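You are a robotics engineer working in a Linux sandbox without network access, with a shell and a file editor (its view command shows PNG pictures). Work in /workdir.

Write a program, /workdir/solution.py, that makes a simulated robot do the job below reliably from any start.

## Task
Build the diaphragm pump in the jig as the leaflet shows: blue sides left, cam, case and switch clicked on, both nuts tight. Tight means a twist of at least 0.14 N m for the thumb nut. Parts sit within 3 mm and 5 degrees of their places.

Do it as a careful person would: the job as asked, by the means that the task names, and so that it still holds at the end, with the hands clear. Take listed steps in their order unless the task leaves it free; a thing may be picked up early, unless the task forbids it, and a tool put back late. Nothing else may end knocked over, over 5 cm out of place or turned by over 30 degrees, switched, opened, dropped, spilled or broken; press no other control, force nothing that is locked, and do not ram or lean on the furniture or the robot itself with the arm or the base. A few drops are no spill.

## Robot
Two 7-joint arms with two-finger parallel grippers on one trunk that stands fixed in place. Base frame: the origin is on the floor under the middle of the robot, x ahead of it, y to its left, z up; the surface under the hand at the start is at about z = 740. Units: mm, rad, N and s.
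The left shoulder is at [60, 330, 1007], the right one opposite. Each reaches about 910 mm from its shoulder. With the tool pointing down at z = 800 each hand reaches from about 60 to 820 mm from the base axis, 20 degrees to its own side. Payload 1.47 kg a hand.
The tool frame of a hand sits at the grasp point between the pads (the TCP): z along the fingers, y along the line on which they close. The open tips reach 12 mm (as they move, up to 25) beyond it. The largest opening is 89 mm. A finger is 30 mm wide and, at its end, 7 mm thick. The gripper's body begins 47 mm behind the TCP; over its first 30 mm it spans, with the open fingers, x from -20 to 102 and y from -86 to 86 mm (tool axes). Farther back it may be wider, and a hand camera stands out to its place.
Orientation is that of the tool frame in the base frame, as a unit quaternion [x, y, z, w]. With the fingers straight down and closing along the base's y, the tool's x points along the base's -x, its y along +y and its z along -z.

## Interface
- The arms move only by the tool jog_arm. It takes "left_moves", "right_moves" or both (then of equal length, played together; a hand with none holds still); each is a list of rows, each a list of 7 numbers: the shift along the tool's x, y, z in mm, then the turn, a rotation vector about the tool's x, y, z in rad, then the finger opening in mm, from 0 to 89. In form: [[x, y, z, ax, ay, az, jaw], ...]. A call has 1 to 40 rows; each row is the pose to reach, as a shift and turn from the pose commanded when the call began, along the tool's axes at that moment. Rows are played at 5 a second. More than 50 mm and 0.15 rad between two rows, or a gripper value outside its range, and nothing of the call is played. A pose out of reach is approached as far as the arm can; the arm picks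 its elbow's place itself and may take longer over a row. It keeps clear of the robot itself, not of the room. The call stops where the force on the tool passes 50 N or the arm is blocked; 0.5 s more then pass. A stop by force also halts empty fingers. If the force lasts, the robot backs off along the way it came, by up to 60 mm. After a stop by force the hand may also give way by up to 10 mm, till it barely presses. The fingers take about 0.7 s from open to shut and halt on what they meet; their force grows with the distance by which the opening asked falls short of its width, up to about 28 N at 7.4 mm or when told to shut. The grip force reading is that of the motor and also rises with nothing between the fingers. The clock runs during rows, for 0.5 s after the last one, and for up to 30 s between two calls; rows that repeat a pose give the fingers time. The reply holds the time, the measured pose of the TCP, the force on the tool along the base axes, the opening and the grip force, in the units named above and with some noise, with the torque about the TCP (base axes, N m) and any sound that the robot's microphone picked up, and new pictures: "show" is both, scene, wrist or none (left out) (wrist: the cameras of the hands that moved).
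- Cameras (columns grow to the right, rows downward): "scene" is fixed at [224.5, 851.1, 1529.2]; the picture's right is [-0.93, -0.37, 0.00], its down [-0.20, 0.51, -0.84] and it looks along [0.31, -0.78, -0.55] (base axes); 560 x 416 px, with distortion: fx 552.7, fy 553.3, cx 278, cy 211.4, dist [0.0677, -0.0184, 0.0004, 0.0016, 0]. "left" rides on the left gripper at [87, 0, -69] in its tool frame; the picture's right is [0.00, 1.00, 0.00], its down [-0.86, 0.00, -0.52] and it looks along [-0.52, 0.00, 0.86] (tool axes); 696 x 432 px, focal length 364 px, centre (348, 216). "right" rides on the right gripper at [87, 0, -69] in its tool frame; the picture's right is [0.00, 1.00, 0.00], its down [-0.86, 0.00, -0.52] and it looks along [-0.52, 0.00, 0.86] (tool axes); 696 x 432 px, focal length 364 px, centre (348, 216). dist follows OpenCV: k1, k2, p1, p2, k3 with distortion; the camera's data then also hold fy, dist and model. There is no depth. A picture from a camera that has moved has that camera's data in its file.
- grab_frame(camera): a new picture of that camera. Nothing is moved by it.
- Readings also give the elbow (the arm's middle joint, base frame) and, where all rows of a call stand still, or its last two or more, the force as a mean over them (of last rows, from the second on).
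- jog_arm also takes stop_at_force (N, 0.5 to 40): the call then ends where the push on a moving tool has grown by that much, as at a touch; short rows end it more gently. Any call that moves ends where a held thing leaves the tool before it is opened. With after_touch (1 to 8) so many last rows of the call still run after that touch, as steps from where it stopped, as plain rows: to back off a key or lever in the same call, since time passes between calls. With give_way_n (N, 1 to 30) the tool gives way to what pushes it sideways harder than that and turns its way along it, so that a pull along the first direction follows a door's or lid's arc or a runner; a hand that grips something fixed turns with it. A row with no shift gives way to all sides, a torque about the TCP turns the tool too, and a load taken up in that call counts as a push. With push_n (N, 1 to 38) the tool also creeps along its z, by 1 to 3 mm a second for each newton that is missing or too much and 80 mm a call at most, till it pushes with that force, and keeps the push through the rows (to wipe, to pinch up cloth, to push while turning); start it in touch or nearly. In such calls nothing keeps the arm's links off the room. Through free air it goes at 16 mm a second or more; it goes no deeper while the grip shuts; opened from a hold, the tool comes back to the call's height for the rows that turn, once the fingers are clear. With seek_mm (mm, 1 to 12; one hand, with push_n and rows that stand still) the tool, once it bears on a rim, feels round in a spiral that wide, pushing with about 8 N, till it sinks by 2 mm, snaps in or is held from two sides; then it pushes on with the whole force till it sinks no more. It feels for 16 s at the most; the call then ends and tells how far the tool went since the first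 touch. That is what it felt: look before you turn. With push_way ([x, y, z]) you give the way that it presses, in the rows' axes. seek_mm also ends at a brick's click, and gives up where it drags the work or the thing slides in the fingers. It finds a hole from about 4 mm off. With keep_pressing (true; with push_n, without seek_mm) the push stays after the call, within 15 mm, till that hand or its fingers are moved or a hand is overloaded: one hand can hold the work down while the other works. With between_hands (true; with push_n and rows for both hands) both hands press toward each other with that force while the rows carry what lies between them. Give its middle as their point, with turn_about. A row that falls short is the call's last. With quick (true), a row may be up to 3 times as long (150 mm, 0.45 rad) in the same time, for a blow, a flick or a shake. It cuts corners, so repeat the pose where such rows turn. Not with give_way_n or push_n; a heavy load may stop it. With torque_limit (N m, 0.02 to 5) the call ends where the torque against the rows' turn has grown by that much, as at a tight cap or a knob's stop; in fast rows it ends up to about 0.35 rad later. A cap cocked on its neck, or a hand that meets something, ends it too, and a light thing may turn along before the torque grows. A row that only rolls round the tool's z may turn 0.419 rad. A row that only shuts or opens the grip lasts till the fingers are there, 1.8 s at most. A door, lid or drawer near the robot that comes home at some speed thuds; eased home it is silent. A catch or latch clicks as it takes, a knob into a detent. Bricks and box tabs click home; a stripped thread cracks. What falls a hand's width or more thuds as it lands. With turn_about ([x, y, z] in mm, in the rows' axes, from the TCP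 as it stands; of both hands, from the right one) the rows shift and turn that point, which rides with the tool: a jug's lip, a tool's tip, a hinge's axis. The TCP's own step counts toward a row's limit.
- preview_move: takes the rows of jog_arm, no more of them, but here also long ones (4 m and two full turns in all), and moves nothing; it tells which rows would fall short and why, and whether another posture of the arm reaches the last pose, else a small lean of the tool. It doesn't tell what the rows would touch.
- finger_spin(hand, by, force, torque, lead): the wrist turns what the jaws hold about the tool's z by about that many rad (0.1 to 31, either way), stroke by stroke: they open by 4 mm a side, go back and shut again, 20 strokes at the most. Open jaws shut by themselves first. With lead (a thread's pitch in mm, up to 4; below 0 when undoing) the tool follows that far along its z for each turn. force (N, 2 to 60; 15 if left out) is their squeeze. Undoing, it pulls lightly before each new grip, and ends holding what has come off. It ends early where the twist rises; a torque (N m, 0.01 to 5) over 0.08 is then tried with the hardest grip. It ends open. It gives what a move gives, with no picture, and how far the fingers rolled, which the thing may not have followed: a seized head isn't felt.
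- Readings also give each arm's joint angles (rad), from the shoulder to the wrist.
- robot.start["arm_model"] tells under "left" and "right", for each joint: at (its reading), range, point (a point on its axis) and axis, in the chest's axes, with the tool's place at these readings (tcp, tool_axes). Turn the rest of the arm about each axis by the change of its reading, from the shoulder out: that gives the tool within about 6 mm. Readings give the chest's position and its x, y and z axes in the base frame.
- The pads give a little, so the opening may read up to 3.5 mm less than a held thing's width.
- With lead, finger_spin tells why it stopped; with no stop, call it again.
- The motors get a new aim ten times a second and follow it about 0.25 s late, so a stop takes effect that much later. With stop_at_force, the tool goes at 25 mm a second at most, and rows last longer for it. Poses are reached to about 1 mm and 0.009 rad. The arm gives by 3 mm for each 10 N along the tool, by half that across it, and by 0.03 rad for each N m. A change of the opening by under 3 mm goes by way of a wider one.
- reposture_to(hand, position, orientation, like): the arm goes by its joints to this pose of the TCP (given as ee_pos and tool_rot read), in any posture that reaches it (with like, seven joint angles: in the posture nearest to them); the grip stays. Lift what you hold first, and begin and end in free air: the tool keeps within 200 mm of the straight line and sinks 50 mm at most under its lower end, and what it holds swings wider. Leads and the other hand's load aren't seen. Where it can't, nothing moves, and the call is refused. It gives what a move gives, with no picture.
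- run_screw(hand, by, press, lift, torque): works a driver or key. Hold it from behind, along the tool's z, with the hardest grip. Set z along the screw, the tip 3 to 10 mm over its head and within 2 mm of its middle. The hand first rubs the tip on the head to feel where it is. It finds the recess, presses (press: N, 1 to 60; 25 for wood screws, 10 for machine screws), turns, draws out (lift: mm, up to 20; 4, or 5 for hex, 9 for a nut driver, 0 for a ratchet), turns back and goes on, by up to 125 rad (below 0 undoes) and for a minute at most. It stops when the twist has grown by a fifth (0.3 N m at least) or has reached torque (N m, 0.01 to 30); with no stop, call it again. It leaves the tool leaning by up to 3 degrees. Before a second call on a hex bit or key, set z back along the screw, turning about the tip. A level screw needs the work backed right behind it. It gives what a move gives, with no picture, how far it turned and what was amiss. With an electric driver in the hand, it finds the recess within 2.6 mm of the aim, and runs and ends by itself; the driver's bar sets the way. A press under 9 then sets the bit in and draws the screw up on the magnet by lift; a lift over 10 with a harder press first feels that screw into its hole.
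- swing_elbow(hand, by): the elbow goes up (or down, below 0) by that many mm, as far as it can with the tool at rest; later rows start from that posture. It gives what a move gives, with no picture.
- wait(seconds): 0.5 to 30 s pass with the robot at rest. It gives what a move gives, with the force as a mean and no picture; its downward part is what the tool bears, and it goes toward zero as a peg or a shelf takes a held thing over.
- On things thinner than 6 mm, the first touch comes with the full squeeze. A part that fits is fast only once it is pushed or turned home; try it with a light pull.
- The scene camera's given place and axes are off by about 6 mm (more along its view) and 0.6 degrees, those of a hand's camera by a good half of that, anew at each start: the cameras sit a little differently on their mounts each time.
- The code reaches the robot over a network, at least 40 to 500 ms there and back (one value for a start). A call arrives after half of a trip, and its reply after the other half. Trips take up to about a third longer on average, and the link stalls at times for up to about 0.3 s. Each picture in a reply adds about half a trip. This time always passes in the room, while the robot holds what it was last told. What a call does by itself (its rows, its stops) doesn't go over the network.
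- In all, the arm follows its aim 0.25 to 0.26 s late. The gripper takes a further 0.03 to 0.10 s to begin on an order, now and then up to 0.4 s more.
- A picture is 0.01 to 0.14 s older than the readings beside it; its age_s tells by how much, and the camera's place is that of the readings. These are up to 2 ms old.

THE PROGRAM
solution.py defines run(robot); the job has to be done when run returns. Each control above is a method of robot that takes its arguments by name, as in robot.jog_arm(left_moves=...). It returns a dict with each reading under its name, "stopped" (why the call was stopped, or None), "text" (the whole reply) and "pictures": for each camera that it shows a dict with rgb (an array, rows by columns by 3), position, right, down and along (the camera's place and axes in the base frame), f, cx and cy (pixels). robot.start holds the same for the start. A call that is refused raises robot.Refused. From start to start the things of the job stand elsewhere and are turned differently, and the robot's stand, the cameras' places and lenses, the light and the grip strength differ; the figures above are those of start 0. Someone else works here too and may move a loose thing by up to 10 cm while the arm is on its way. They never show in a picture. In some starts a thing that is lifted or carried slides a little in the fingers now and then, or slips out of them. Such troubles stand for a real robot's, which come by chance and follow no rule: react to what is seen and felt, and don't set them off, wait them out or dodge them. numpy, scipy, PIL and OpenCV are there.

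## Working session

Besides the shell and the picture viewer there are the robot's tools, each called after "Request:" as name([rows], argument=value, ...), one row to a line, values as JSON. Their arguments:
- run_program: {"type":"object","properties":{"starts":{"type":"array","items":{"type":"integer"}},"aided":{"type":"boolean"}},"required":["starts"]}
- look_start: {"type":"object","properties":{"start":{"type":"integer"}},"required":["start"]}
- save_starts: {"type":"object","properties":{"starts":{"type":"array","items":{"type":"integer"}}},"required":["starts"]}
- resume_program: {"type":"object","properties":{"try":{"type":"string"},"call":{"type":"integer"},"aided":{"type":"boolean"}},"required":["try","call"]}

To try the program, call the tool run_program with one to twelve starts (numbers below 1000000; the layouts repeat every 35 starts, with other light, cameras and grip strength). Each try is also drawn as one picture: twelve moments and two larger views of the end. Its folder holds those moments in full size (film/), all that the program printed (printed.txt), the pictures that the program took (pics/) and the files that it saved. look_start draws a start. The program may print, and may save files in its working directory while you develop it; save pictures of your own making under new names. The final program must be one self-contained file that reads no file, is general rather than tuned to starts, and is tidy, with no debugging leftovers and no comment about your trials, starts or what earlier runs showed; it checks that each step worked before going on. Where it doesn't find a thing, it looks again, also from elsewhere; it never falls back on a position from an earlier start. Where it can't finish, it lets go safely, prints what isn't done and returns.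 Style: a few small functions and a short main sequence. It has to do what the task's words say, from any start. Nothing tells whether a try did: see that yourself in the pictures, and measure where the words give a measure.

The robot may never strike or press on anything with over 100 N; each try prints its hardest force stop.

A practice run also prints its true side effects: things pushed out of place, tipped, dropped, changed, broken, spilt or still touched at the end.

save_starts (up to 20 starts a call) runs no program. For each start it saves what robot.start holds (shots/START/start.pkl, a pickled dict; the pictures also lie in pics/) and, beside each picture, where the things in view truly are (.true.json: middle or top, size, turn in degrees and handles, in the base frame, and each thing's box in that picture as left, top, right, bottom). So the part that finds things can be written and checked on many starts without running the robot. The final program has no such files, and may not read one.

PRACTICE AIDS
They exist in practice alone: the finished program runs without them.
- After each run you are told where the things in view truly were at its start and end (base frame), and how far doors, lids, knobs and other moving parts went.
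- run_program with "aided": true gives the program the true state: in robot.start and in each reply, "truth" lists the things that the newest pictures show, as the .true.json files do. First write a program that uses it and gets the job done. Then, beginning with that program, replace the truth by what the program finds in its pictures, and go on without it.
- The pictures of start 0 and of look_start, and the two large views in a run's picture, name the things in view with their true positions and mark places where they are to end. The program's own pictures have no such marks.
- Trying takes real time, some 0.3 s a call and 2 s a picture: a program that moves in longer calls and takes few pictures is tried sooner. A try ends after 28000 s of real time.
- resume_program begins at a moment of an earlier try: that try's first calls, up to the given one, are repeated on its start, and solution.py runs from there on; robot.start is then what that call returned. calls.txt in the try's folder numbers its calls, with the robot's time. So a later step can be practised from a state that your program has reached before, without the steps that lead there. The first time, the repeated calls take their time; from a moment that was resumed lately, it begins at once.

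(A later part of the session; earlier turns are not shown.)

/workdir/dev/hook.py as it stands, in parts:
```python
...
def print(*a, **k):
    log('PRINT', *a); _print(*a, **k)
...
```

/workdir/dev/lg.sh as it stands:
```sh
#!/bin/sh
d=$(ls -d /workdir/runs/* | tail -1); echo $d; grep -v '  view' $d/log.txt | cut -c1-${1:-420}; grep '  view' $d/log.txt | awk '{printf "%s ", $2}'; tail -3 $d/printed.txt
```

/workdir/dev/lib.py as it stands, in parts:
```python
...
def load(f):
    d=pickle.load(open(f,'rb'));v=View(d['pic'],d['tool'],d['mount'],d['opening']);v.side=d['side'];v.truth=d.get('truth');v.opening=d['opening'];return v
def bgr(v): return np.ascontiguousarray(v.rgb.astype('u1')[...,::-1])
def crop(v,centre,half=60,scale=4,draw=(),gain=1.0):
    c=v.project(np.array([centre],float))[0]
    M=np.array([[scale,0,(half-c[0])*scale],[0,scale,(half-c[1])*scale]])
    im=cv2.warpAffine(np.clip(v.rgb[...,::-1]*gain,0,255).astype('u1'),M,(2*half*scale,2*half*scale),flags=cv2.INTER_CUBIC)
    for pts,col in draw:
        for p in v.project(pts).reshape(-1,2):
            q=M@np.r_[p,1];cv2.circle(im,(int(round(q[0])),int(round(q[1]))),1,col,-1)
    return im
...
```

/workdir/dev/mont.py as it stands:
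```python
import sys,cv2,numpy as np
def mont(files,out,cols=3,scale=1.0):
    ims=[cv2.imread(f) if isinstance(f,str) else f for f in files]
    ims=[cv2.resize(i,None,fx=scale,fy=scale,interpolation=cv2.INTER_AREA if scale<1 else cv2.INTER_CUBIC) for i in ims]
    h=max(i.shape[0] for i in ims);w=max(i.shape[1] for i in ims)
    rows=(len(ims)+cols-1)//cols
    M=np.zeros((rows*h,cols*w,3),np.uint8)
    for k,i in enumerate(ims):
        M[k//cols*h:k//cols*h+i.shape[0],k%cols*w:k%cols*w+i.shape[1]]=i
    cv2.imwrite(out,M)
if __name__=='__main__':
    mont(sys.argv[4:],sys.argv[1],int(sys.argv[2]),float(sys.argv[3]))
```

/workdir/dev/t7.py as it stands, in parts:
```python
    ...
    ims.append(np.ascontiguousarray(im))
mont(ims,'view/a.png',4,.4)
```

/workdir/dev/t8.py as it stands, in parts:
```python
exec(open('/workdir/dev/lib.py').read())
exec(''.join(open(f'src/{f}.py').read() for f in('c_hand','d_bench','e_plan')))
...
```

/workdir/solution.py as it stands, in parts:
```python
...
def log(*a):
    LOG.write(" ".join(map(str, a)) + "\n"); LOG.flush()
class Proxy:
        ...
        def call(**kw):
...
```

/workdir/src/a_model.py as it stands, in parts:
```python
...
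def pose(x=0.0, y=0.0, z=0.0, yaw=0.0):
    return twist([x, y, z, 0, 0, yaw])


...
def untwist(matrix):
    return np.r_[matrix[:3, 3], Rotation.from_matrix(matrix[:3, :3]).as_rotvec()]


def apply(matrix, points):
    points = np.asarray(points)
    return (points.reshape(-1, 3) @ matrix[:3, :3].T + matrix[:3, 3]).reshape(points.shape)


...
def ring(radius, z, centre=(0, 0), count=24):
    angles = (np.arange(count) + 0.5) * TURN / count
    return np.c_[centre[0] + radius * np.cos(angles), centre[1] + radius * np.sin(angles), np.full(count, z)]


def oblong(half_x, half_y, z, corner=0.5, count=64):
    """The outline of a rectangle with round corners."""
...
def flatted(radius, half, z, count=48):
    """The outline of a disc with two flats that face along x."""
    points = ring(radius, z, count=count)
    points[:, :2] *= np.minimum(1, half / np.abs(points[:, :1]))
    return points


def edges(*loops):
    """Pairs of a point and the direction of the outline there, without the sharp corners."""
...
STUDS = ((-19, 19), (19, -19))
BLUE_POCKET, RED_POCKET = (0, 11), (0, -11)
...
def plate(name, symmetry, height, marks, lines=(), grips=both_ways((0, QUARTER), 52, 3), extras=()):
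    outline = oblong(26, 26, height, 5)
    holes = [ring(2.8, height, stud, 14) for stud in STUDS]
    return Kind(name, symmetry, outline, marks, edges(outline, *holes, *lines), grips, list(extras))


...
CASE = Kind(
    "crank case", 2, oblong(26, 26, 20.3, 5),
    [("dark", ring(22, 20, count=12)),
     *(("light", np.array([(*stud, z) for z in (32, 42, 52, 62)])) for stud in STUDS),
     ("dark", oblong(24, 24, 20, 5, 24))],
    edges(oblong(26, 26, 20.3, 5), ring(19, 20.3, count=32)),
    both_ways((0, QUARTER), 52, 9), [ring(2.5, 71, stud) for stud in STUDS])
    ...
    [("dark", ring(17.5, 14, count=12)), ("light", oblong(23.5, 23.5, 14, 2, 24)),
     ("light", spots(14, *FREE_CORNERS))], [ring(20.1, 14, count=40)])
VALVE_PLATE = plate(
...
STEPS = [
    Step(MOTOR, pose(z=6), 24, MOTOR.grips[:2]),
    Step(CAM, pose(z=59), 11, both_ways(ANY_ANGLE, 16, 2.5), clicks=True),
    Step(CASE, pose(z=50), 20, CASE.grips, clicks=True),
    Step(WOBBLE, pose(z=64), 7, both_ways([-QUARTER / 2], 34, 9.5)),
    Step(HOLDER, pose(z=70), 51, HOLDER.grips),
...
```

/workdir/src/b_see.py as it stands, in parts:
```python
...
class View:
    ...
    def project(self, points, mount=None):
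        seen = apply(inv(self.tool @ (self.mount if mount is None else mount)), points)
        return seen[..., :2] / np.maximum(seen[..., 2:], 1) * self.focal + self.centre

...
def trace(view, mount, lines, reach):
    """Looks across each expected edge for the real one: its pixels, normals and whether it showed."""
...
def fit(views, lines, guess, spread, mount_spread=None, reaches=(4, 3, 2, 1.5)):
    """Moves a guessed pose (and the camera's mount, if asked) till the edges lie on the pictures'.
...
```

Request:
run_program(starts=[17])

```text
start 17: the program ran to its end; ended at 790 s after 394 calls; force stops 0; side effects: none; picture: runs/023_start17/film.png
truly, at the start (base frame, mm): large motor middle [581.0, -147.0, 772.0], turned -167.0 degrees; wobble plate middle [671.0, 69.0, 748.0], turned 80.0 degrees; diaphragm holder middle [473.0, 26.0, 747.0], turned 2.0 degrees; valve plate middle [593.0, -245.0, 746.0], turned -8.0 degrees; blue inlet valve middle [664.0, 234.0, 748.0], turned 18.0 degrees; red outlet valve middle [526.0, -102.0, 748.0], turned 91.0 degrees; pump head middle [700.0, -178.0, 751.0], turned -130.0 degrees; brass cam middle [533.0, 98.0, 745.0], turned -111.0 degrees; crank case middle [634.0, 159.0, 775.0], turned -76.0 degrees; thumb nut middle [563.0, -87.0, 747.0], turned -178.0 degrees; thumb nut middle [617.0, -80.0, 747.0], turned 100.0 degrees; pressure switch middle [372.0, -151.0, 753.0], turned -121.0 degrees; short intake tube middle [662.0, 365.0, 760.0]; leaded lamp plate middle [717.0, 355.0, 770.0], turned -90.0 degrees; piped bottle collar middle [693.0, 392.0, 770.0], turned -90.0 degrees; short feed tube middle [719.0, 400.0, 773.0]
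truly, at the end (base frame, mm): diaphragm holder middle [610.0, 26.0, 817.0], turned 90.0 degrees; valve plate middle [610.0, 26.0, 830.0], turned -90.0 degrees; blue inlet valve middle [610.0, 38.0, 838.0], turned -14.0 degrees; red outlet valve middle [611.0, 16.0, 838.0], turned 89.0 degrees; pump head middle [700.0, -178.0, 751.0], turned -130.0 degrees; crank case middle [610.0, 26.0, 826.0], turned -90.0 degrees; thumb nut middle [563.0, -87.0, 747.0], turned -178.0 degrees; thumb nut middle [617.0, -80.0, 747.0], turned 100.0 degrees; pressure switch middle [372.0, -151.0, 753.0], turned -121.0 degrees; short intake tube middle [662.0, 365.0, 760.0]; piped intake weight middle [657.0, 314.0, 757.0], turned 90.0 degrees; piped bottle collar middle [693.0, 392.0, 770.0], turned -90.0 degrees; red cell wire middle [684.0, 472.0, 757.0]; black cell wire middle [686.0, 467.0, 757.0]; short feed tube middle [719.0, 400.0, 773.0]; leaded lamp plate middle [717.0, 355.0, 770.0], turned -90.0 degrees
Trying again: the fingers missed the cam.
Trying again: the crank case slid in the fingers.
Trying again: the red outlet valve slid in the fingers.
Trying again: the red outlet valve slid in the fingers.
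Stopped: the pump head is not where it seemed to be.
```

```bash
cd /workdir; sh dev/lg.sh 300
```

```text
/workdir/runs/023_start17
[57] calibrate right [609.86  25.22 740.06   0.    -0.    -0.  ] [-0.53  0.88  8.61  1.09 -1.77  0.66] 0.62
[77] calibrate left [609.88  25.22 739.68   0.    -0.     0.  ] [-0.38  0.25  0.86 -2.17 -2.88  6.69] 0.62
== saved step0 at call 77
[77] plan motor right [ 580.47 -147.44  740.      0.      0.     -1.26] roll 3.17 lean 0.0 cost 0.9 goal False
[83] hover [-0.95  1.49  0.    0.    0.   -0.08] 0.62
   #84 t199 jog_arm right {'stop_at_force': 6} pos [ 582.1 -146.   844.6] F [ 0.2 -0.2  0.4] T [ 0.01  0.   -0.01] w 42.9 g 0.1 | 
   #85 t202 jog_arm right {'stop_at_force': 6} pos [ 582.1 -146.4  795.1] F [-0.2 -0.4 -0.5] T [0.01 0.01 0.03] w 42.9 g 0.2 | 
[88] taken [ 0.23  0.1   0.19 -0.01 -0.   -0.  ] 0.54 29.9
[91] carried [-0.09 -0.57 -0.09 -0.82  0.23  0.04] 0.61 29.9
   #96 t218 jog_arm right {'stop_at_force': 4} pos [609.5  25.2 801.3] F [1.1 0.6 2.3] T [-0.02 -0.04  0.  ] w 29.9 g 28.1 | 
[96] lowered [-0.22 -0.03  0.09 -0.   -0.   -0.  ] []
[104] inspect [-0.72 -0.11 -0.4  -0.21  0.66 -1.12] 0.54
== done motor, cpu 2
== saved step1 at call 104
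[104] plan cam left [533.23  98.45 740.     0.     0.     0.2 ] roll 1.44 lean 0.0 cost 0.39 goal False
[109] hover [-0.51 -0.18  0.    0.    0.    0.  ] 0.77
   #110 t251 jog_arm left {'stop_at_force': 6} pos [530.3  97.  779.3] F [-0.7 -0.5  0.1] T [-0.02  0.   -0.01] w 29.0 g 0.0 | 
   #111 t252 jog_arm left {'stop_at_force': 6} pos [530.4  98.  768.8] F [0.2 0.3 0.8] T [-0.01 -0.01 -0.01] w 29.0 g 0.1 | 
PRINT Trying again: the fingers missed the cam.
[114] plan cam left [532.76  98.18 740.     0.     0.     0.2 ] roll 1.44 lean 0.0 cost 0.39 goal False
[120] not there [[  1.     0.     0.   528.69]
 [  0.     1.     0.   193.49]
 [  0.     0.     1.   740.  ]
 [  0.     0.     0.     1.  ]]
[120] plan cam left [528.69 193.49 740.     0.     0.     0.39] roll 1.46 lean 0.0 cost 0.37 goal False
[123] hover [ 0.24 -0.17  0.    0.    0.    0.  ] 0.73
   #124 t280 jog_arm left {'stop_at_force': 6} pos [528.8 193.  777.7] F [ 0.4 -0.8  0. ] T [ 0.   -0.01 -0.03] w 29.0 g 0.0 | 
   #125 t281 jog_arm left {'stop_at_force': 6} pos [527.9 193.3 768. ] F [-0.2  0.3  0.4] T [-0.01 -0.02 -0.03] w 29.0 g 0.1 | 
[132] taken [-0.14 -0.46  0.07  0.   -0.    0.  ] 0.72 15.7
[135] carried [-0.15 -0.1   0.08  0.48 -0.   -0.  ] 0.62 15.7
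   #140 t300 jog_arm left {'stop_at_force': 4} pos [610.1  25.5 827.5] F [ 0.3  0.1 -0.3] T [0.05 0.03 0.01] w 15.7 g 28.2 | heard: snap stopped in row 5 (left hand): the force on the tool changed by as much as was asked; the commanded pose now lies on the row's line, as far along as the tool got
[140] lowered [ 0.06 -0.68  0.45  0.   -0.    0.  ] ['snap']
[148] inspect [-0.07 -0.71  0.02  0.8  -0.2  -1.11] 0.56
== done cam, cpu 5
== saved step2 at call 148
[148] plan crank case left [633.64 158.7  740.     0.     0.     0.27] roll 2.13 lean 0.0 cost 0.64 goal False
[154] not there [[  0.98  -0.22   0.   633.9 ]
 [  0.22   0.98   0.   158.97]
 [  0.     0.     1.   740.  ]
 [  0.     0.     0.     1.  ]]
[154] plan crank case left [633.9  158.97 740.     0.     0.     0.22] roll 2.08 lean 0.0 cost 0.63 goal False
[157] hover [ 0.72 -0.06  0.    0.    0.    0.02] 0.42
   #158 t332 jog_arm left {'stop_at_force': 6} pos [634.2 159.5 792.1] F [ 0.9 -1.7 -0.4] T [-0.02 -0.03 -0.02] w 64.7 g 0.0 | 
   #159 t334 jog_arm left {'stop_at_force': 6} pos [634.9 160.1 770.7] F [-0.6  0.3  0.4] T [0.   0.01 0.03] w 64.7 g 0.0 | 
[163] taken [ 0.59  0.01 -0.05 -0.   -0.   -0.  ] 0.48 51.8
[166] carried [-1.61 -0.   -0.04 -0.22 -0.03 -0.48] 0.47 51.8
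PRINT Trying again: the crank case slid in the fingers.
   #168 t348 jog_arm left {'stop_at_force': 3} pos [634.7 159.5 772. ] F [-0.2  0.1  0. ] T [-0.01 -0.04  0.  ] w 51.8 g 28.6 | stopped in row 6 (left hand): the force on the tool changed by as much as was asked; the commanded pose now lies on the row's line, as far along as the tool got
[170] plan crank case left [634.62 159.06 740.     0.     0.     0.24] roll 2.1 lean 0.0 cost 0.63 goal False
[176] not there [[  0.98  -0.22   0.   634.1 ]
 [  0.22   0.98   0.   159.8 ]
 [  0.     0.     1.   740.  ]
 [  0.     0.     0.     1.  ]]
[176] plan crank case left [634.1  159.8  740.     0.     0.     0.22] roll 2.08 lean 0.0 cost 0.63 goal False
[179] hover [0.44 0.2  0.   0.   0.   0.03] 0.4
   #180 t372 jog_arm left {'stop_at_force': 6} pos [634.6 159.7 791.9] F [ 0.4 -0.5 -0.7] T [0.03 0.   0.02] w 65.0 g 0.0 | 
   #181 t374 jog_arm left {'stop_at_force': 6} pos [634.5 160.5 771.1] F [ 0.4  0.  -1. ] T [ 0.01 -0.01  0.  ] w 65.0 g 0.1 | 
[184] taken [ 0.93 -0.54 -0.06 -0.    0.    0.01] 0.42 51.8
[187] carried [-0.03  0.07 -0.08 -0.27  0.26 -0.32] 0.38 51.8
   #192 t388 jog_arm left {'stop_at_force': 4} pos [606.9  26.2 835.4] F [0.3 0.5 0.4] T [ 0.   -0.01  0.02] w 51.8 g 28.1 | stopped in row 5 (left hand): the force on the tool changed by as much as was asked; the commanded pose now lies on the row's line, as far along as the tool got
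[192] lowered [-1.2   0.54 14.06  0.01 -0.   -0.  ] []
   #193 t392 jog_arm left {'push_n': 8, 'seek_mm': 4} pos [609.7  26.2 821.3] F [ 0.1 -0.2  0.3] T [0.01 0.02 0.  ] w 51.8 g 27.9 | the left tool went since the first touch: [2.3, 0.1, -14.1] heard: snap stopped in row 2 (left hand): it sank and bears again, or is held from two sides
   #194 t394 jog_arm left {'stop_at_force': 4} pos [609.2  25.9 821.4] F [ 3.9 -0.6  0.8] T [-0.12 -0.12  0.03] w 51.8 g 27.4 | 
[194] lowered [ 1.11  0.01  0.07 -0.   -0.    0.  ] ['snap']
[202] inspect [-0.39  0.53 -0.26  0.19  0.39 -0.77] 0.44
== done crank case, cpu 6
== saved step3 at call 202
[202] plan wobble plate left [671.16  69.07 740.     0.     0.     0.98] roll 3.74 lean 0.0 cost 1.51 goal False
[206] hover [-0.52 -0.35  0.    0.    0.   -0.  ] 0.67
   #207 t422 jog_arm left {'stop_at_force': 6} pos [670.8  67.9 790.7] F [-0.3 -1.2 -0.2] T [-0.03  0.    0.  ] w 47.2 g 0.1 | 
   #208 t424 jog_arm left {'stop_at_force': 6} pos [671.8  68.6 774.8] F [0.2 0.5 0.7] T [ 0.07  0.   -0.02] w 47.2 g 0.0 | 
[214] taken [-0.14  0.37 -0.1  -0.   -0.   -0.  ] 0.33 34.1
[217] carried [-0.28  0.25 -0.27 -0.79 -0.82  0.  ] 0.68 34.1
   #222 t442 jog_arm left {'stop_at_force': 4} pos [610.3  25.1 838.4] F [0.1 0.4 3. ] T [ 0.   -0.03  0.  ] w 34.1 g 27.8 | 
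[222] lowered [ 0.04  0.12 -0.16 -0.   -0.    0.01] []
[230] inspect [-0.05 -0.44  0.39 -4.68  1.75 -0.77] 0.58
== done wobble plate, cpu 2
== saved step4 at call 230
[230] plan diaphragm holder left [473.38  25.75 740.     0.     0.    -1.55] roll 0.65 lean 0.0 cost 0.64 goal False
[233] hover [ 0.15 -0.16  0.    0.    0.    0.02] 0.73
   #234 t465 jog_arm left {'stop_at_force': 6} pos [474.   23.8 779.4] F [0.7 0.1 0.4] T [-0.01  0.04  0.01] w 64.8 g 0.0 | 
   #235 t466 jog_arm left {'stop_at_force': 6} pos [474.1  24.3 765.9] F [-0.8 -0.7 -0.3] T [0.   0.   0.01] w 64.8 g 0.0 | 
[240] taken [-0.01 -0.05  0.21  0.   -0.    0.01] 0.69 51.8
[243] carried [-0.02 -0.31  0.33 -0.75 -0.55 -0.63] 0.82 51.8
   #245 t484 jog_arm left {'stop_at_force': 4} pos [610.7  25.8 836.2] F [-0.6  0.2 -0.4] T [-0.02 -0.03 -0.01] w 51.8 g 27.5 | stopped in row 15 (left hand): the force on the tool changed by as much as was asked; the commanded pose now lies on the row's line, as far along as the tool got
[245] lowered [ 1.06 -0.25  0.53 -0.   -0.   -0.  ] []
[253] inspect [ 0.57  1.04 -0.01  0.29 -0.28  0.09] 0.67
== done diaphragm holder, cpu 2
== saved step5 at call 253
[253] plan valve plate right [ 592.26 -245.16  740.      0.      0.      1.42] roll 0.31 lean 0.0 cost 0.87 goal False
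[257] hover [ 0.16 -0.62  0.    0.    0.    0.01] 0.78
   #258 t514 jog_arm right {'stop_at_force': 6} pos [ 594.6 -244.1  776.8] F [-0.1 -1.  -0.8] T [ 0.    0.   -0.02] w 64.9 g 0.0 | 
   #259 t515 jog_arm right {'stop_at_force': 6} pos [ 593.3 -242.6  764.5] F [0.1 0.3 0.2] T [-0.01  0.    0.03] w 64.9 g 0.0 | 
[263] taken [-0.54  0.56  0.26 -0.   -0.01 -0.  ] 0.74 51.9
[266] carried [-0.02  0.24  0.21  0.01  0.11 -0.03] 0.76 51.9
   #271 t535 jog_arm right {'stop_at_force': 4} pos [610.4  25.5 849.5] F [-1.3 -1.2  3. ] T [-0.09  0.1  -0.01] w 51.9 g 28.2 | 
[271] lowered [-0.15  0.5   0.28 -0.    0.   -0.01] []
[279] inspect [ 0.44  1.1   0.1  -0.18 -0.07 -0.27] 0.73
== done valve plate, cpu 3
== saved step6 at call 279
[279] plan blue inlet valve left [662.95 234.36 740.     0.     0.     0.59] roll 1.43 lean 0.0 cost 0.51 goal False
[283] hover [ 0.31 -0.23  0.    0.    0.    0.  ] 0.92
   #284 t565 jog_arm left {'stop_at_force': 6} pos [667.3 244.7 790.2] F [ 0.4  0.1 -0.3] T [-0.03  0.01 -0.02] w 26.7 g 0.1 | 
   #285 t567 jog_arm left {'stop_at_force': 6} pos [667.6 246.6 774.3] F [ 0.4  0.  -0.3] T [0.01 0.03 0.02] w 26.7 g 0.0 | 
[290] taken [ 0.28  0.43  0.06  0.   -0.    0.  ] 0.71 13.9
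[293] carried [-0.1  -0.03  0.25  0.37 -0.44  0.  ] 0.92 13.9
   #295 t581 jog_arm left {'stop_at_force': 4} pos [617.3  44.8 862.7] F [ 1.4 -0.5  0.5] T [-0.02  0.01  0.04] w 13.9 g 28.0 | 
[295] lowered [-1.23  0.43 -0.29 -0.    0.    0.  ] []
[303] inspect [-0.72  1.66 -0.24 -0.41 -0.11 -0.27] 0.75
== done blue inlet valve, cpu 3
== saved step7 at call 303
[303] plan red outlet valve left [ 525.95 -102.37  740.      0.      0.      0.  ] roll 1.47 lean 0.0 cost 0.55 goal False
[306] hover [-0.3   0.04  0.    0.    0.    0.  ] 0.96
   #307 t605 jog_arm left {'stop_at_force': 6} pos [ 517.8 -109.5  789. ] F [-0.1 -0.3  0.2] T [0.01 0.   0.01] w 27.0 g 0.0 | 
   #308 t607 jog_arm left {'stop_at_force': 6} pos [ 517.5 -109.2  774.2] F [-0.9  0.  -0.1] T [-0.01  0.    0.  ] w 27.0 g 0.1 | 
[311] taken [-0.39 -0.16  0.01  0.   -0.    0.  ] 0.79 13.8
[314] carried [ 0.44  1.49  0.14 -0.02 -0.08  0.  ] 0.35 13.8
PRINT Trying again: the red outlet valve slid in the fingers.
   #316 t622 jog_arm left {'stop_at_force': 3} pos [ 517.3 -108.1  774.4] F [-0.2  0.3  0.2] T [0.   0.01 0.03] w 13.8 g 28.2 | stopped in row 6 (left hand): the force on the tool changed by as much as was asked; the commanded pose now lies on the row's line, as far along as the tool got
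[318] plan red outlet valve left [ 525.65 -102.33  740.      0.      0.      0.  ] roll 1.47 lean 0.0 cost 0.54 goal False
[321] hover [-0.78  1.    0.    0.    0.   -0.  ] 0.71
   #322 t632 jog_arm left {'stop_at_force': 6} pos [ 517.8 -107.3  789. ] F [-0.1 -0.2 -0.1] T [-0.04 -0.01  0.  ] w 27.2 g 0.0 | 
   #323 t634 jog_arm left {'stop_at_force': 6} pos [ 516.7 -109.9  773.5] F [-0.7  0.5  0.3] T [ 0.   -0.02  0.01] w 27.2 g 0.0 | 
[327] taken [ 0.16  0.4   0.06  0.   -0.    0.  ] 0.88 13.6
[330] carried [ 1.53  0.45  0.1  -0.04  0.12 -0.  ] 0.39 13.6
PRINT Trying again: the red outlet valve slid in the fingers.
   #332 t651 jog_arm left {'stop_at_force': 3} pos [ 516.3 -107.   773.4] F [0.3 0.3 0.2] T [ 0.02  0.01 -0.02] w 13.6 g 28.4 | stopped in row 6 (left hand): the force on the tool changed by as much as was asked; the commanded pose now lies on the row's line, as far along as the tool got
[334] plan red outlet valve left [ 524.87 -101.33  740.      0.      0.      0.  ] roll 1.47 lean 0.0 cost 0.54 goal False
[337] hover [-0.47  1.45  0.    0.    0.    0.  ] 0.83
   #338 t661 jog_arm left {'stop_at_force': 6} pos [ 515.7 -108.9  790.4] F [-0.2  0.2  0.2] T [ 0.02 -0.01 -0.03] w 26.4 g 0.0 | 
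   #339 t662 jog_arm left {'stop_at_force': 6} pos [ 516.1 -106.9  773.7] F [-1.3 -0.5 -0.3] T [0.01 0.   0.03] w 26.4 g 0.0 | 
[342] taken [-0.02  0.09  0.04  0.   -0.    0.  ] 0.79 13.9
[345] carried [-0.09 -0.09  0.16  0.33 -0.34  0.  ] 0.88 13.9
   #348 t675 jog_arm left {'stop_at_force': 4} pos [603.    9.1 863.5] F [-0.1 -0.5  2.6] T [-0.01 -0.02 -0.01] w 13.9 g 27.9 | 
[348] lowered [ 0.87  0.79 -0.16  0.    0.   -0.  ] []
[356] inspect [ 0.99  1.49 -0.25 -0.12  0.45 -0.27] 0.77
== done red outlet valve, cpu 6
== saved step8 at call 356
[356] plan pump head right [ 699.21 -177.56  740.      0.      0.     -0.69] roll 2.5 lean 0.0 cost 1.04 goal False
[363] not there [[   0.77    0.64    0.    699.36]
 [  -0.64    0.77    0.   -177.9 ]
 [   0.      0.      1.    740.  ]
 [   0.      0.      0.      1.  ]]
[363] plan pump head right [ 699.36 -177.9   740.      0.      0.     -0.7 ] roll 2.5 lean 0.0 cost 1.04 goal False
[369] not there [[   0.76    0.65    0.    699.47]
 [  -0.65    0.76    0.   -177.9 ]
 [   0.      0.      1.    740.  ]
 [   0.      0.      0.      1.  ]]
[369] plan pump head right [ 699.47 -177.9   740.      0.      0.     -0.7 ] roll 2.51 lean 0.0 cost 1.04 goal False
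[375] not there [[   0.77    0.64    0.    699.44]
 [  -0.64    0.77    0.   -177.71]
 [   0.      0.      1.    740.  ]
 [   0.      0.      0.      1.  ]]
[375] plan pump head right [ 699.44 -177.71  740.      0.      0.     -0.7 ] roll 2.5 lean 0.0 cost 1.04 goal False
[381] not there [[   0.77    0.64    0.    699.41]
 [  -0.64    0.77    0.   -177.84]
 [   0.      0.      1.    740.  ]
 [   0.      0.      0.      1.  ]]
[381] plan pump head right [ 699.41 -177.84  740.      0.      0.     -0.69] roll 2.5 lean 0.0 cost 1.04 goal False
[387] not there [[   0.77    0.64    0.    699.56]
 [  -0.64    0.77    0.   -177.47]
 [   0.      0.      1.    740.  ]
 [   0.      0.      0.      1.  ]]
[387] plan pump head right [ 699.56 -177.47  740.      0.      0.     -0.69] roll 2.5 lean 0.0 cost 1.04 goal False
[393] not there [[   0.77    0.64    0.    699.46]
 [  -0.64    0.77    0.   -177.82]
 [   0.      0.      1.    740.  ]
 [   0.      0.      0.      1.  ]]
PRINT Stopped: the pump head is not where it seemed to be.
1 2 3 4 5 6 7 8 9 10 11 12 13 14 15 16 17 18 19 20 21 22 23 24 25 26 27 28 29 30 31 32 33 34 35 36 37 38 39 40 41 42 43 44 45 46 47 48 49 50 51 52 53 54 55 56 57 58 59 60 61 62 63 64 65 66 67 68 69 70 71 72 73 74 75 76 77 78 79 80 81 82 83 84 85 86 87 88 89 90 91 92 Trying again: the red outlet valve slid in the fingers.
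Trying again: the red outlet valve slid in the fingers.
Stopped: the pump head is not where it seemed to be.
```

```bash
cd /workdir; export OMP_NUM_THREADS=1 OPENBLAS_NUM_THREADS=1; grep '  view' runs/023_start17/log.txt | awk '{printf "%s:%s ", $2,$5}'; echo; ls -l --time-style=full-iso runs/007_start*/printed.txt runs/007_start*/solution.py | awk '{print $7,$9}' | sort | head -30; cat > dev/vc.py <<'E'
exec(open('/workdir/dev/lib.py').read())
# usage: vc.py RUN cols scale call...   (views by call number)
d=glob.glob(f'runs/{sys.argv[1]}*')[0]
m={int(l.split()[4]):int(l.split()[1]) for l in open(d+'/log.txt') if l.startswith('   view')}
ims=[]
for c in sys.argv[4:]:
    k=m[max(x for x in m if x<=int(c))];im=bgr(load(f'{d}/v{k:03d}.pkl'));cv2.putText(im,f'{c} v{k}',(5,20),0,.7,(0,255,255),2);ims.append(im)
mont(ims,'view/a.png',int(sys.argv[2]),float(sys.argv[3]))
E
python dev/vc.py 023 3 0.8 311 314 327 330 345 360 163 166 151
```

```text
1:5 2:8 3:11 4:14 5:17 6:20 7:24 8:27 9:30 10:33 11:36 12:39 13:42 14:45 15:48 16:51 17:54 18:57 19:62 20:65 21:68 22:71 23:74 24:77 25:83 26:88 27:91 28:101 29:104 30:109 31:117 32:120 33:123 34:132 35:135 36:145 37:148 38:151 39:154 40:157 41:163 42:166 43:173 44:176 45:179 46:184 47:187 48:199 49:202 50:206 51:214 52:217 53:227 54:230 55:233 56:240 57:243 58:250 59:253 60:257 61:263 62:266 63:276 64:279 65:283 66:290 67:293 68:300 69:303 70:306 71:311 72:314 73:321 74:327 75:330 76:337 77:342 78:345 79:353 80:356 81:360 82:363 83:366 84:369 85:372 86:375 87:378 88:381 89:384 90:387 91:390 92:393 
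19:28:09.413796356 runs/007_start4/solution.py
19:28:10.880067610 runs/007_start34/solution.py
19:28:11.009424024 runs/007_start33/solution.py
19:28:11.150509680 runs/007_start14/solution.py
19:28:47.141914893 runs/007_start27/solution.py
19:28:49.930847215 runs/007_start8/solution.py
19:28:50.058967873 runs/007_start1/solution.py
19:28:55.906721252 runs/007_start16/solution.py
19:29:33.788667278 runs/007_start13/solution.py
19:29:38.499199483 runs/007_start10/solution.py
19:29:41.176750631 runs/007_start5/solution.py
19:29:43.313355269 runs/007_start2/solution.py
19:31:47.484719546 runs/007_start14/printed.txt
19:31:52.098701981 runs/007_start34/printed.txt
19:32:01.587245318 runs/007_start33/printed.txt
19:32:06.544719546 runs/007_start4/printed.txt
19:32:25.338022706 runs/007_start16/printed.txt
19:32:29.240774664 runs/007_start8/printed.txt
19:32:32.676719546 runs/007_start27/printed.txt
19:32:38.740719546 runs/007_start1/printed.txt
19:33:00.462984874 runs/007_start5/printed.txt
19:33:05.851488148 runs/007_start2/printed.txt
19:33:08.660818730 runs/007_start13/printed.txt
19:33:22.124719546 runs/007_start10/printed.txt
```

View /workdir/view/a.png

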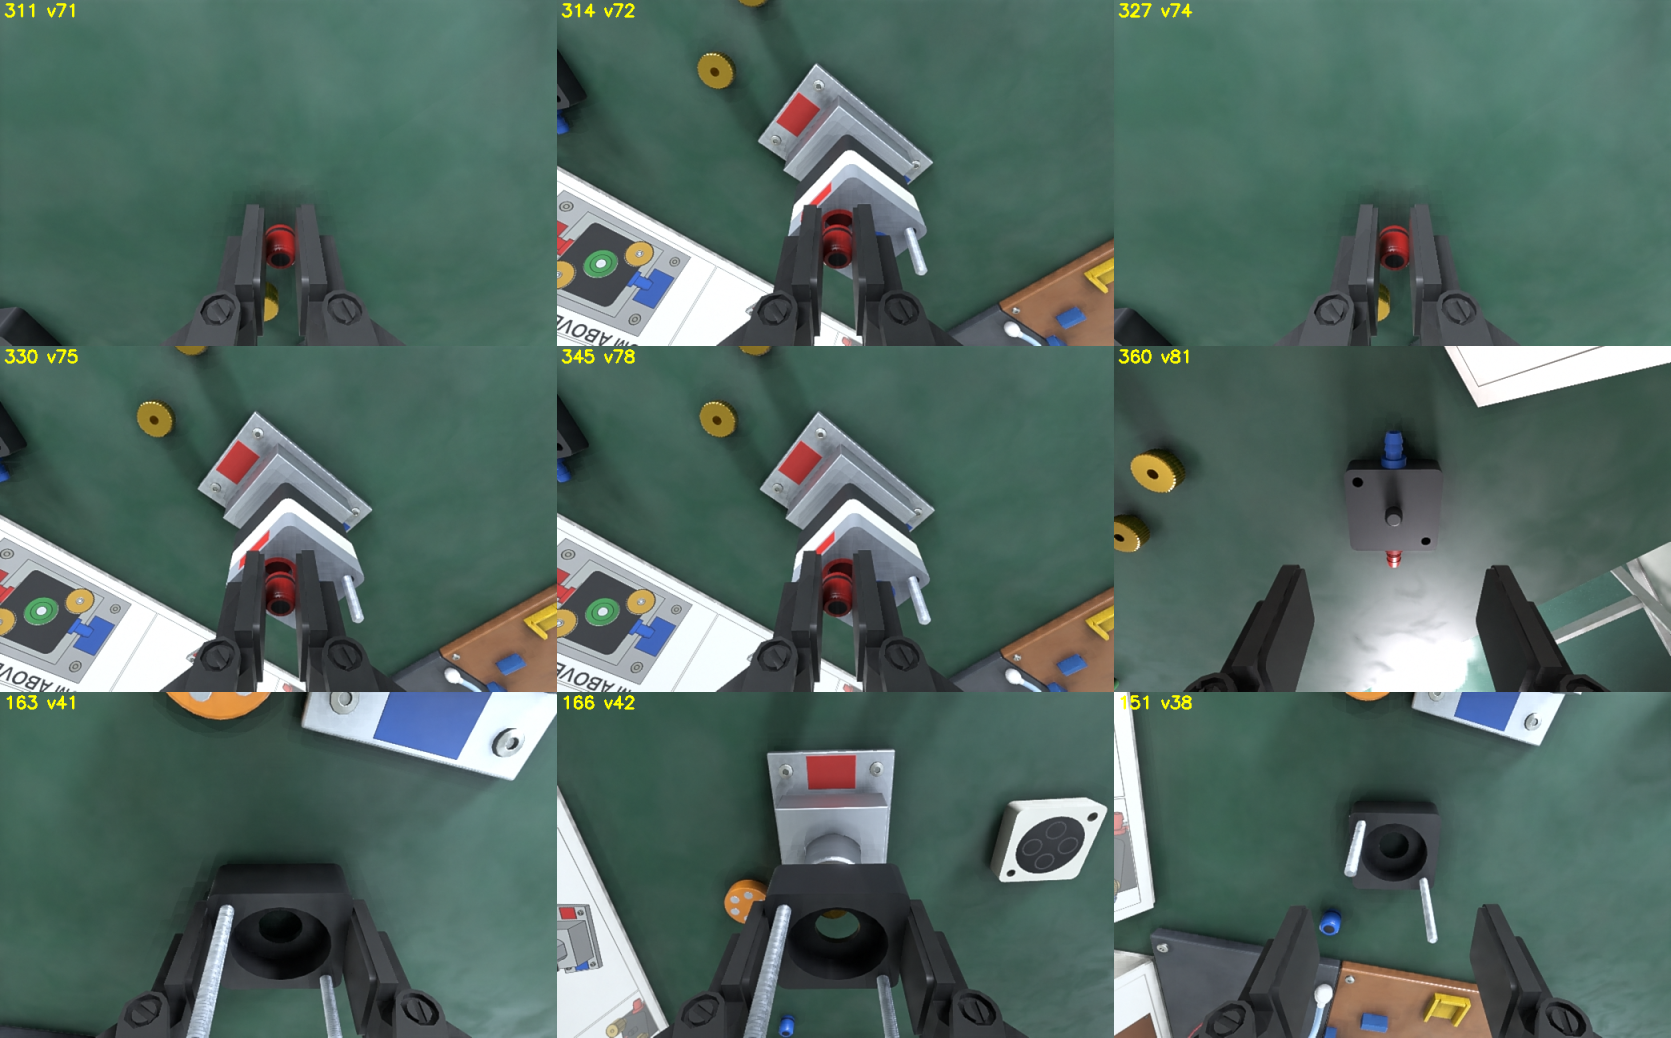

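```bash
cd /workdir; export OMP_NUM_THREADS=1 OPENBLAS_NUM_THREADS=1; cat > /tmp/z.py <<'E'
exec(open('/workdir/dev/lib.py').read())
d='runs/023_start17'
L=lambda k:load(f'{d}/v{k:03d}.pkl')
P=pose(633.8,158.9,740,np.radians(14))
S=pose(609.6,25.7,790,-.008)
ims=[]
def studs(v,P):
    o=[]
    for s in STUDS:
        for z in range(22,71,4):
            p=apply(P,(*s,z));n=np.cross((0,0,1),v.eye-p);n/=norm(n);o+=[p+2.5*n,p-2.5*n]
    return np.array(o)
for k,Q,h in((38,P,80),(40,P,80),(41,P,120),(48,S,80),(49,S,80),(39,P,60)):
    v=L(k);c=crop(v,apply(Q,(0,0,25)),h,480//(2*h)*1+0 if 0 else int(560/(2*h)+.5),[(apply(Q,CASE.edges[:,0]),(0,255,255)),(studs(v,Q),(0,0,255))],1.8);ims.append(cv2.resize(c,(560,560)))
mont(ims,'view/a.png',3,1)
E
python /tmp/z.py
```

```text
(no output)
```

View /workdir/view/a.png

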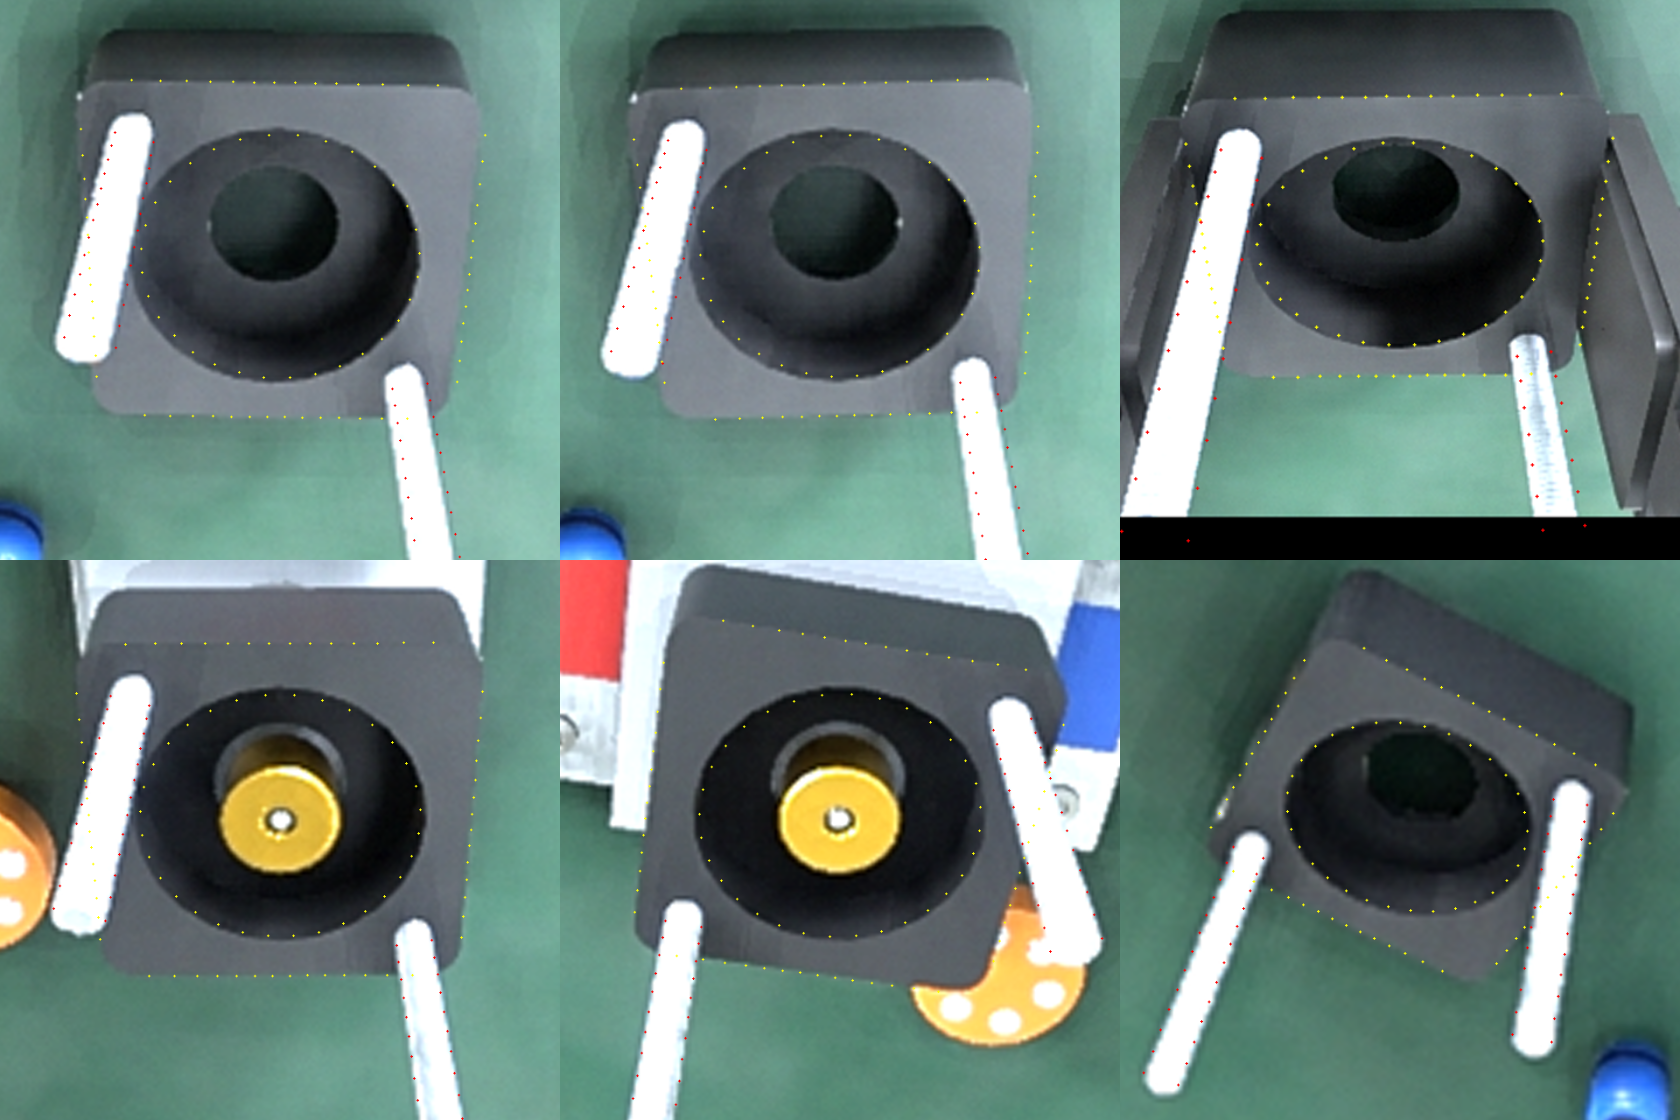

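```bash
cd /workdir; export OMP_NUM_THREADS=1 OPENBLAS_NUM_THREADS=1; cat > /tmp/z.py <<'E'
exec(open('/workdir/dev/lib.py').read())
d='runs/023_start17'
L=lambda k:load(f'{d}/v{k:03d}.pkl')
J=pose(610,25.5,740)
def loops(k):
    e=k.edges;cut=[0]+[i+1 for i in range(len(e)-1) if 0]+[len(e)]
    return e
sets={0:(28,29),1:(36,37),2:(48,49),3:(53,54),4:(58,59),5:(63,64),6:(68,69),7:(79,80)}
LO={0:[(flatted(18,14.9,49.3),),(ring(6.5,53),)],1:[(ring(8,11,count=32),),(ring(1.9,11),)],2:[(oblong(26,26,20.3,5),),(ring(19.8,20.3,count=32),)],3:[(ring(17,16,count=48),)],
4:[(oblong(26,26,14,5),),(ring(2.8,14,STUDS[0]),),(ring(20.1,14),)],5:[(oblong(26,26,12,5),),(ring(10,12,BLUE_POCKET),),(ring(10,12,RED_POCKET),)],6:[(ring(4,16),)],7:[(ring(4,16),)]}
for i,ks in sets.items():
    V=[L(k) for k in ks];st=STEPS[i];E=edges(*[l[0] for l in LO[i]])
    P,_,met=fit(V,E,J@st.seat,[1.5,1.5,1.5,.01,.01,.03],reaches=(8,6,4,3,2,1.5))
    o=[]
    for (l,) in LO[i]:
        e=edges(l);pl=np.stack([apply(P,e[:,0]),e[:,1]@P[:3,:3].T],1);r=[]
        for v in V:
            px,ac,sh,cl=trace(v,v.mount,pl,2.5)
            n=np.cross(pl[:,1],(0,0,1));n/=norm(n,axis=1,keepdims=True)
            g=((v.project(pl[:,0]+n)-v.project(pl[:,0]))*ac).sum(1)
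            r+=list((((px-v.project(pl[:,0]))*ac).sum(1)/g)[sh])
        o.append(f'{np.median(r):.2f}±{np.median(np.abs(r-np.median(r))):.2f} n{len(r)}/{2*len(e)}')
    print(st.kind.name,untwist(inv(J@st.seat)@P),round(met,2),o)
E
python /tmp/z.py
```

```text
motor [-0.74 -0.03 -0.46  0.    0.   -0.01] 0.57 ['0.02±0.09 n65/88', '-0.14±0.17 n37/48']
cam [-0.26 -0.98  0.01  0.    0.    0.  ] 0.54 ['-0.01±0.08 n57/64', '-0.65±0.05 n22/48']
crank case [-0.46  0.26 -0.32  0.    0.   -0.01] 0.72 ['-0.02±0.08 n77/112', '-0.02±0.05 n56/64']
wobble plate [-0.13 -0.36  0.16 -0.    0.   -0.  ] 0.74 ['0.01±0.06 n73/96']
diaphragm holder [ 0.42  0.74  0.01  0.   -0.    0.  ] 0.65 ['0.01±0.10 n96/112', '0.11±0.12 n31/48', '0.11±0.11 n44/48']
valve plate [ 0.28  0.83  0.14 -0.   -0.   -0.  ] 0.83 ['0.01±0.05 n106/112', '0.07±0.03 n40/48', '-0.01±0.03 n46/48']
blue inlet valve [-0.88  1.4  -0.22 -0.   -0.   -0.  ] 0.75 ['0.06±0.10 n45/48']
red outlet valve [ 0.91  1.2  -0.24 -0.    0.    0.  ] 0.88 ['0.02±0.05 n46/48']
```

```bash
cd /workdir; export OMP_NUM_THREADS=1 OPENBLAS_NUM_THREADS=1; sed -i 's/ring(19, 20.3, count=32)/ring(19.8, 20.3, count=32)/; s/ring(2.8, height, stud, 14)/ring(2.9, height, stud, 14)/; s/ring(20.1, 14, count=40)/ring(20.2, 14, count=40)/' src/a_model.py; cat > /tmp/z.py <<'E'
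exec(open('/workdir/dev/lib.py').read())
d='runs/023_start17'
L=lambda k:load(f'{d}/v{k:03d}.pkl')
pairs=[(26,27,0,(582,-146,-1.34)),(34,35,1,(528.8,193,0)),(41,42,2,(634.5,159.3,.24)),(46,47,2,(634.5,159.8,.25)),(51,52,3,(671,68.7,0)),(56,57,4,(473.2,25.6,-1.52)),(61,62,5,(592.3,-245,1.43)),(66,67,6,(663.4,234.7,0)),(71,72,7,(525.3,-102.5,0)),(74,75,7,(525,-101,0)),(77,78,7,(524.4,-99.8,0))]
def slide(before,after,points,mode):
    mask=np.zeros_like(before.clear);cv2.fillConvexPoly(mask,cv2.convexHull(np.int32(before.project(points))),1)
    mask=cv2.dilate(mask,np.ones((5,5)))&before.clear
    r,c=np.nonzero(mask[:-20]);
    g=[cv2.Sobel(np.log(cv2.GaussianBlur(v.rgb,(0,0),.8)+20),-1,0,1) for v in(before,after)]
    if mode==0: g=[np.tanh(norm(x,axis=2)/.8) for x in g]
    if mode==1: g=[np.tanh(x/.4) for x in g]
    sc=np.array([np.corrcoef(g[0][r,c].ravel(),g[1][r+k,c].ravel())[0,1] for k in range(-20,20)])
    k=sc.argmax();o=np.delete(sc,range(max(0,k-3),k+4)).max()
    return k-20+.5*(sc[k+1]-sc[k-1])/(2*sc[k]-sc[k-1]-sc[k+1]),sc[k],o
for a,b,i,p in pairs:
    A,B=L(a),L(b);k=STEPS[i].kind;P=pose(p[0],p[1],740,p[2]);rim=np.concatenate(k.rims)
    f=fit([A],k.edges,P,[1.5,1.5,.2,.005,.005,.05 if k.symmetry else 1e-6],reaches=(6,4,3,2,1.5))
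    print(k.name,untwist(inv(P)@f[0])[:3],round(f[2],2),[np.array(slide(A,B,apply(P,pts),m)) for pts in (k.outline,np.r_[k.outline,k.outline*(1,1,0)]) for m in(0,1)])
E
python /tmp/z.py
```

```text
motor [ 0.4  -0.63 -0.05] 0.4 [array([0.03, 0.72, 0.15]), array([0.09, 0.7 , 0.16]), array([0.12, 0.7 , 0.26]), array([0.15, 0.71, 0.17])]
cam [0.2  0.02 0.06] 0.56 [array([-0.03,  0.96,  0.31]), array([0.15, 0.8 , 0.18]), array([0.1 , 0.91, 0.27]), array([0.02, 0.67, 0.15])]
crank case [-0.2  -0.12 -0.18] 0.78 [array([-0.01,  0.73,  0.19]), array([0.  , 0.49, 0.28]), array([0.06, 0.7 , 0.2 ]), array([0.36, 0.47, 0.25])]
crank case [ 0.14 -0.19 -0.16] 0.82 [array([-0.03,  0.7 ,  0.19]), array([0.02, 0.51, 0.28]), array([0.03, 0.69, 0.2 ]), array([0.21, 0.5 , 0.24])]
wobble plate [-0.31 -0.   -0.09] 0.47 [array([-0.05,  0.72,  0.25]), array([-0.08,  0.6 ,  0.14]), array([-0.07,  0.62,  0.17]), array([-0.09,  0.53,  0.16])]
diaphragm holder [-0.07  0.07  0.13] 0.74 [array([-0.04,  0.84,  0.14]), array([-0.05,  0.86,  0.03]), array([-0.06,  0.85,  0.15]), array([-0.04,  0.86,  0.09])]
valve plate [-0.55 -0.04  0.26] 0.76 [array([0.03, 0.82, 0.31]), array([0.11, 0.8 , 0.22]), array([0.11, 0.83, 0.28]), array([0.11, 0.73, 0.17])]
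blue inlet valve [-0.14  0.28  0.06] 0.67 [array([-0.07,  0.84,  0.15]), array([-0.03,  0.67,  0.23]), array([-0.01,  0.84,  0.26]), array([-0.04,  0.76,  0.21])]
red outlet valve [-0.05 -0.01  0.03] 0.88 [array([-0.21,  0.85,  0.14]), array([-0.12,  0.8 ,  0.23]), array([-0.12,  0.85,  0.26]), array([-0.01,  0.82,  0.18])]
red outlet valve [0.04 0.06 0.05] 0.88 [array([-0.06,  0.83,  0.22]), array([-0.01,  0.78,  0.26]), array([-0.05,  0.84,  0.31]), array([0.02, 0.79, 0.15])]
red outlet valve [-0.03 -0.02  0.03] 0.79 [array([-0.06,  0.9 ,  0.16]), array([-0.01,  0.86,  0.22]), array([0.01, 0.89, 0.3 ]), array([0.04, 0.83, 0.13])]
```

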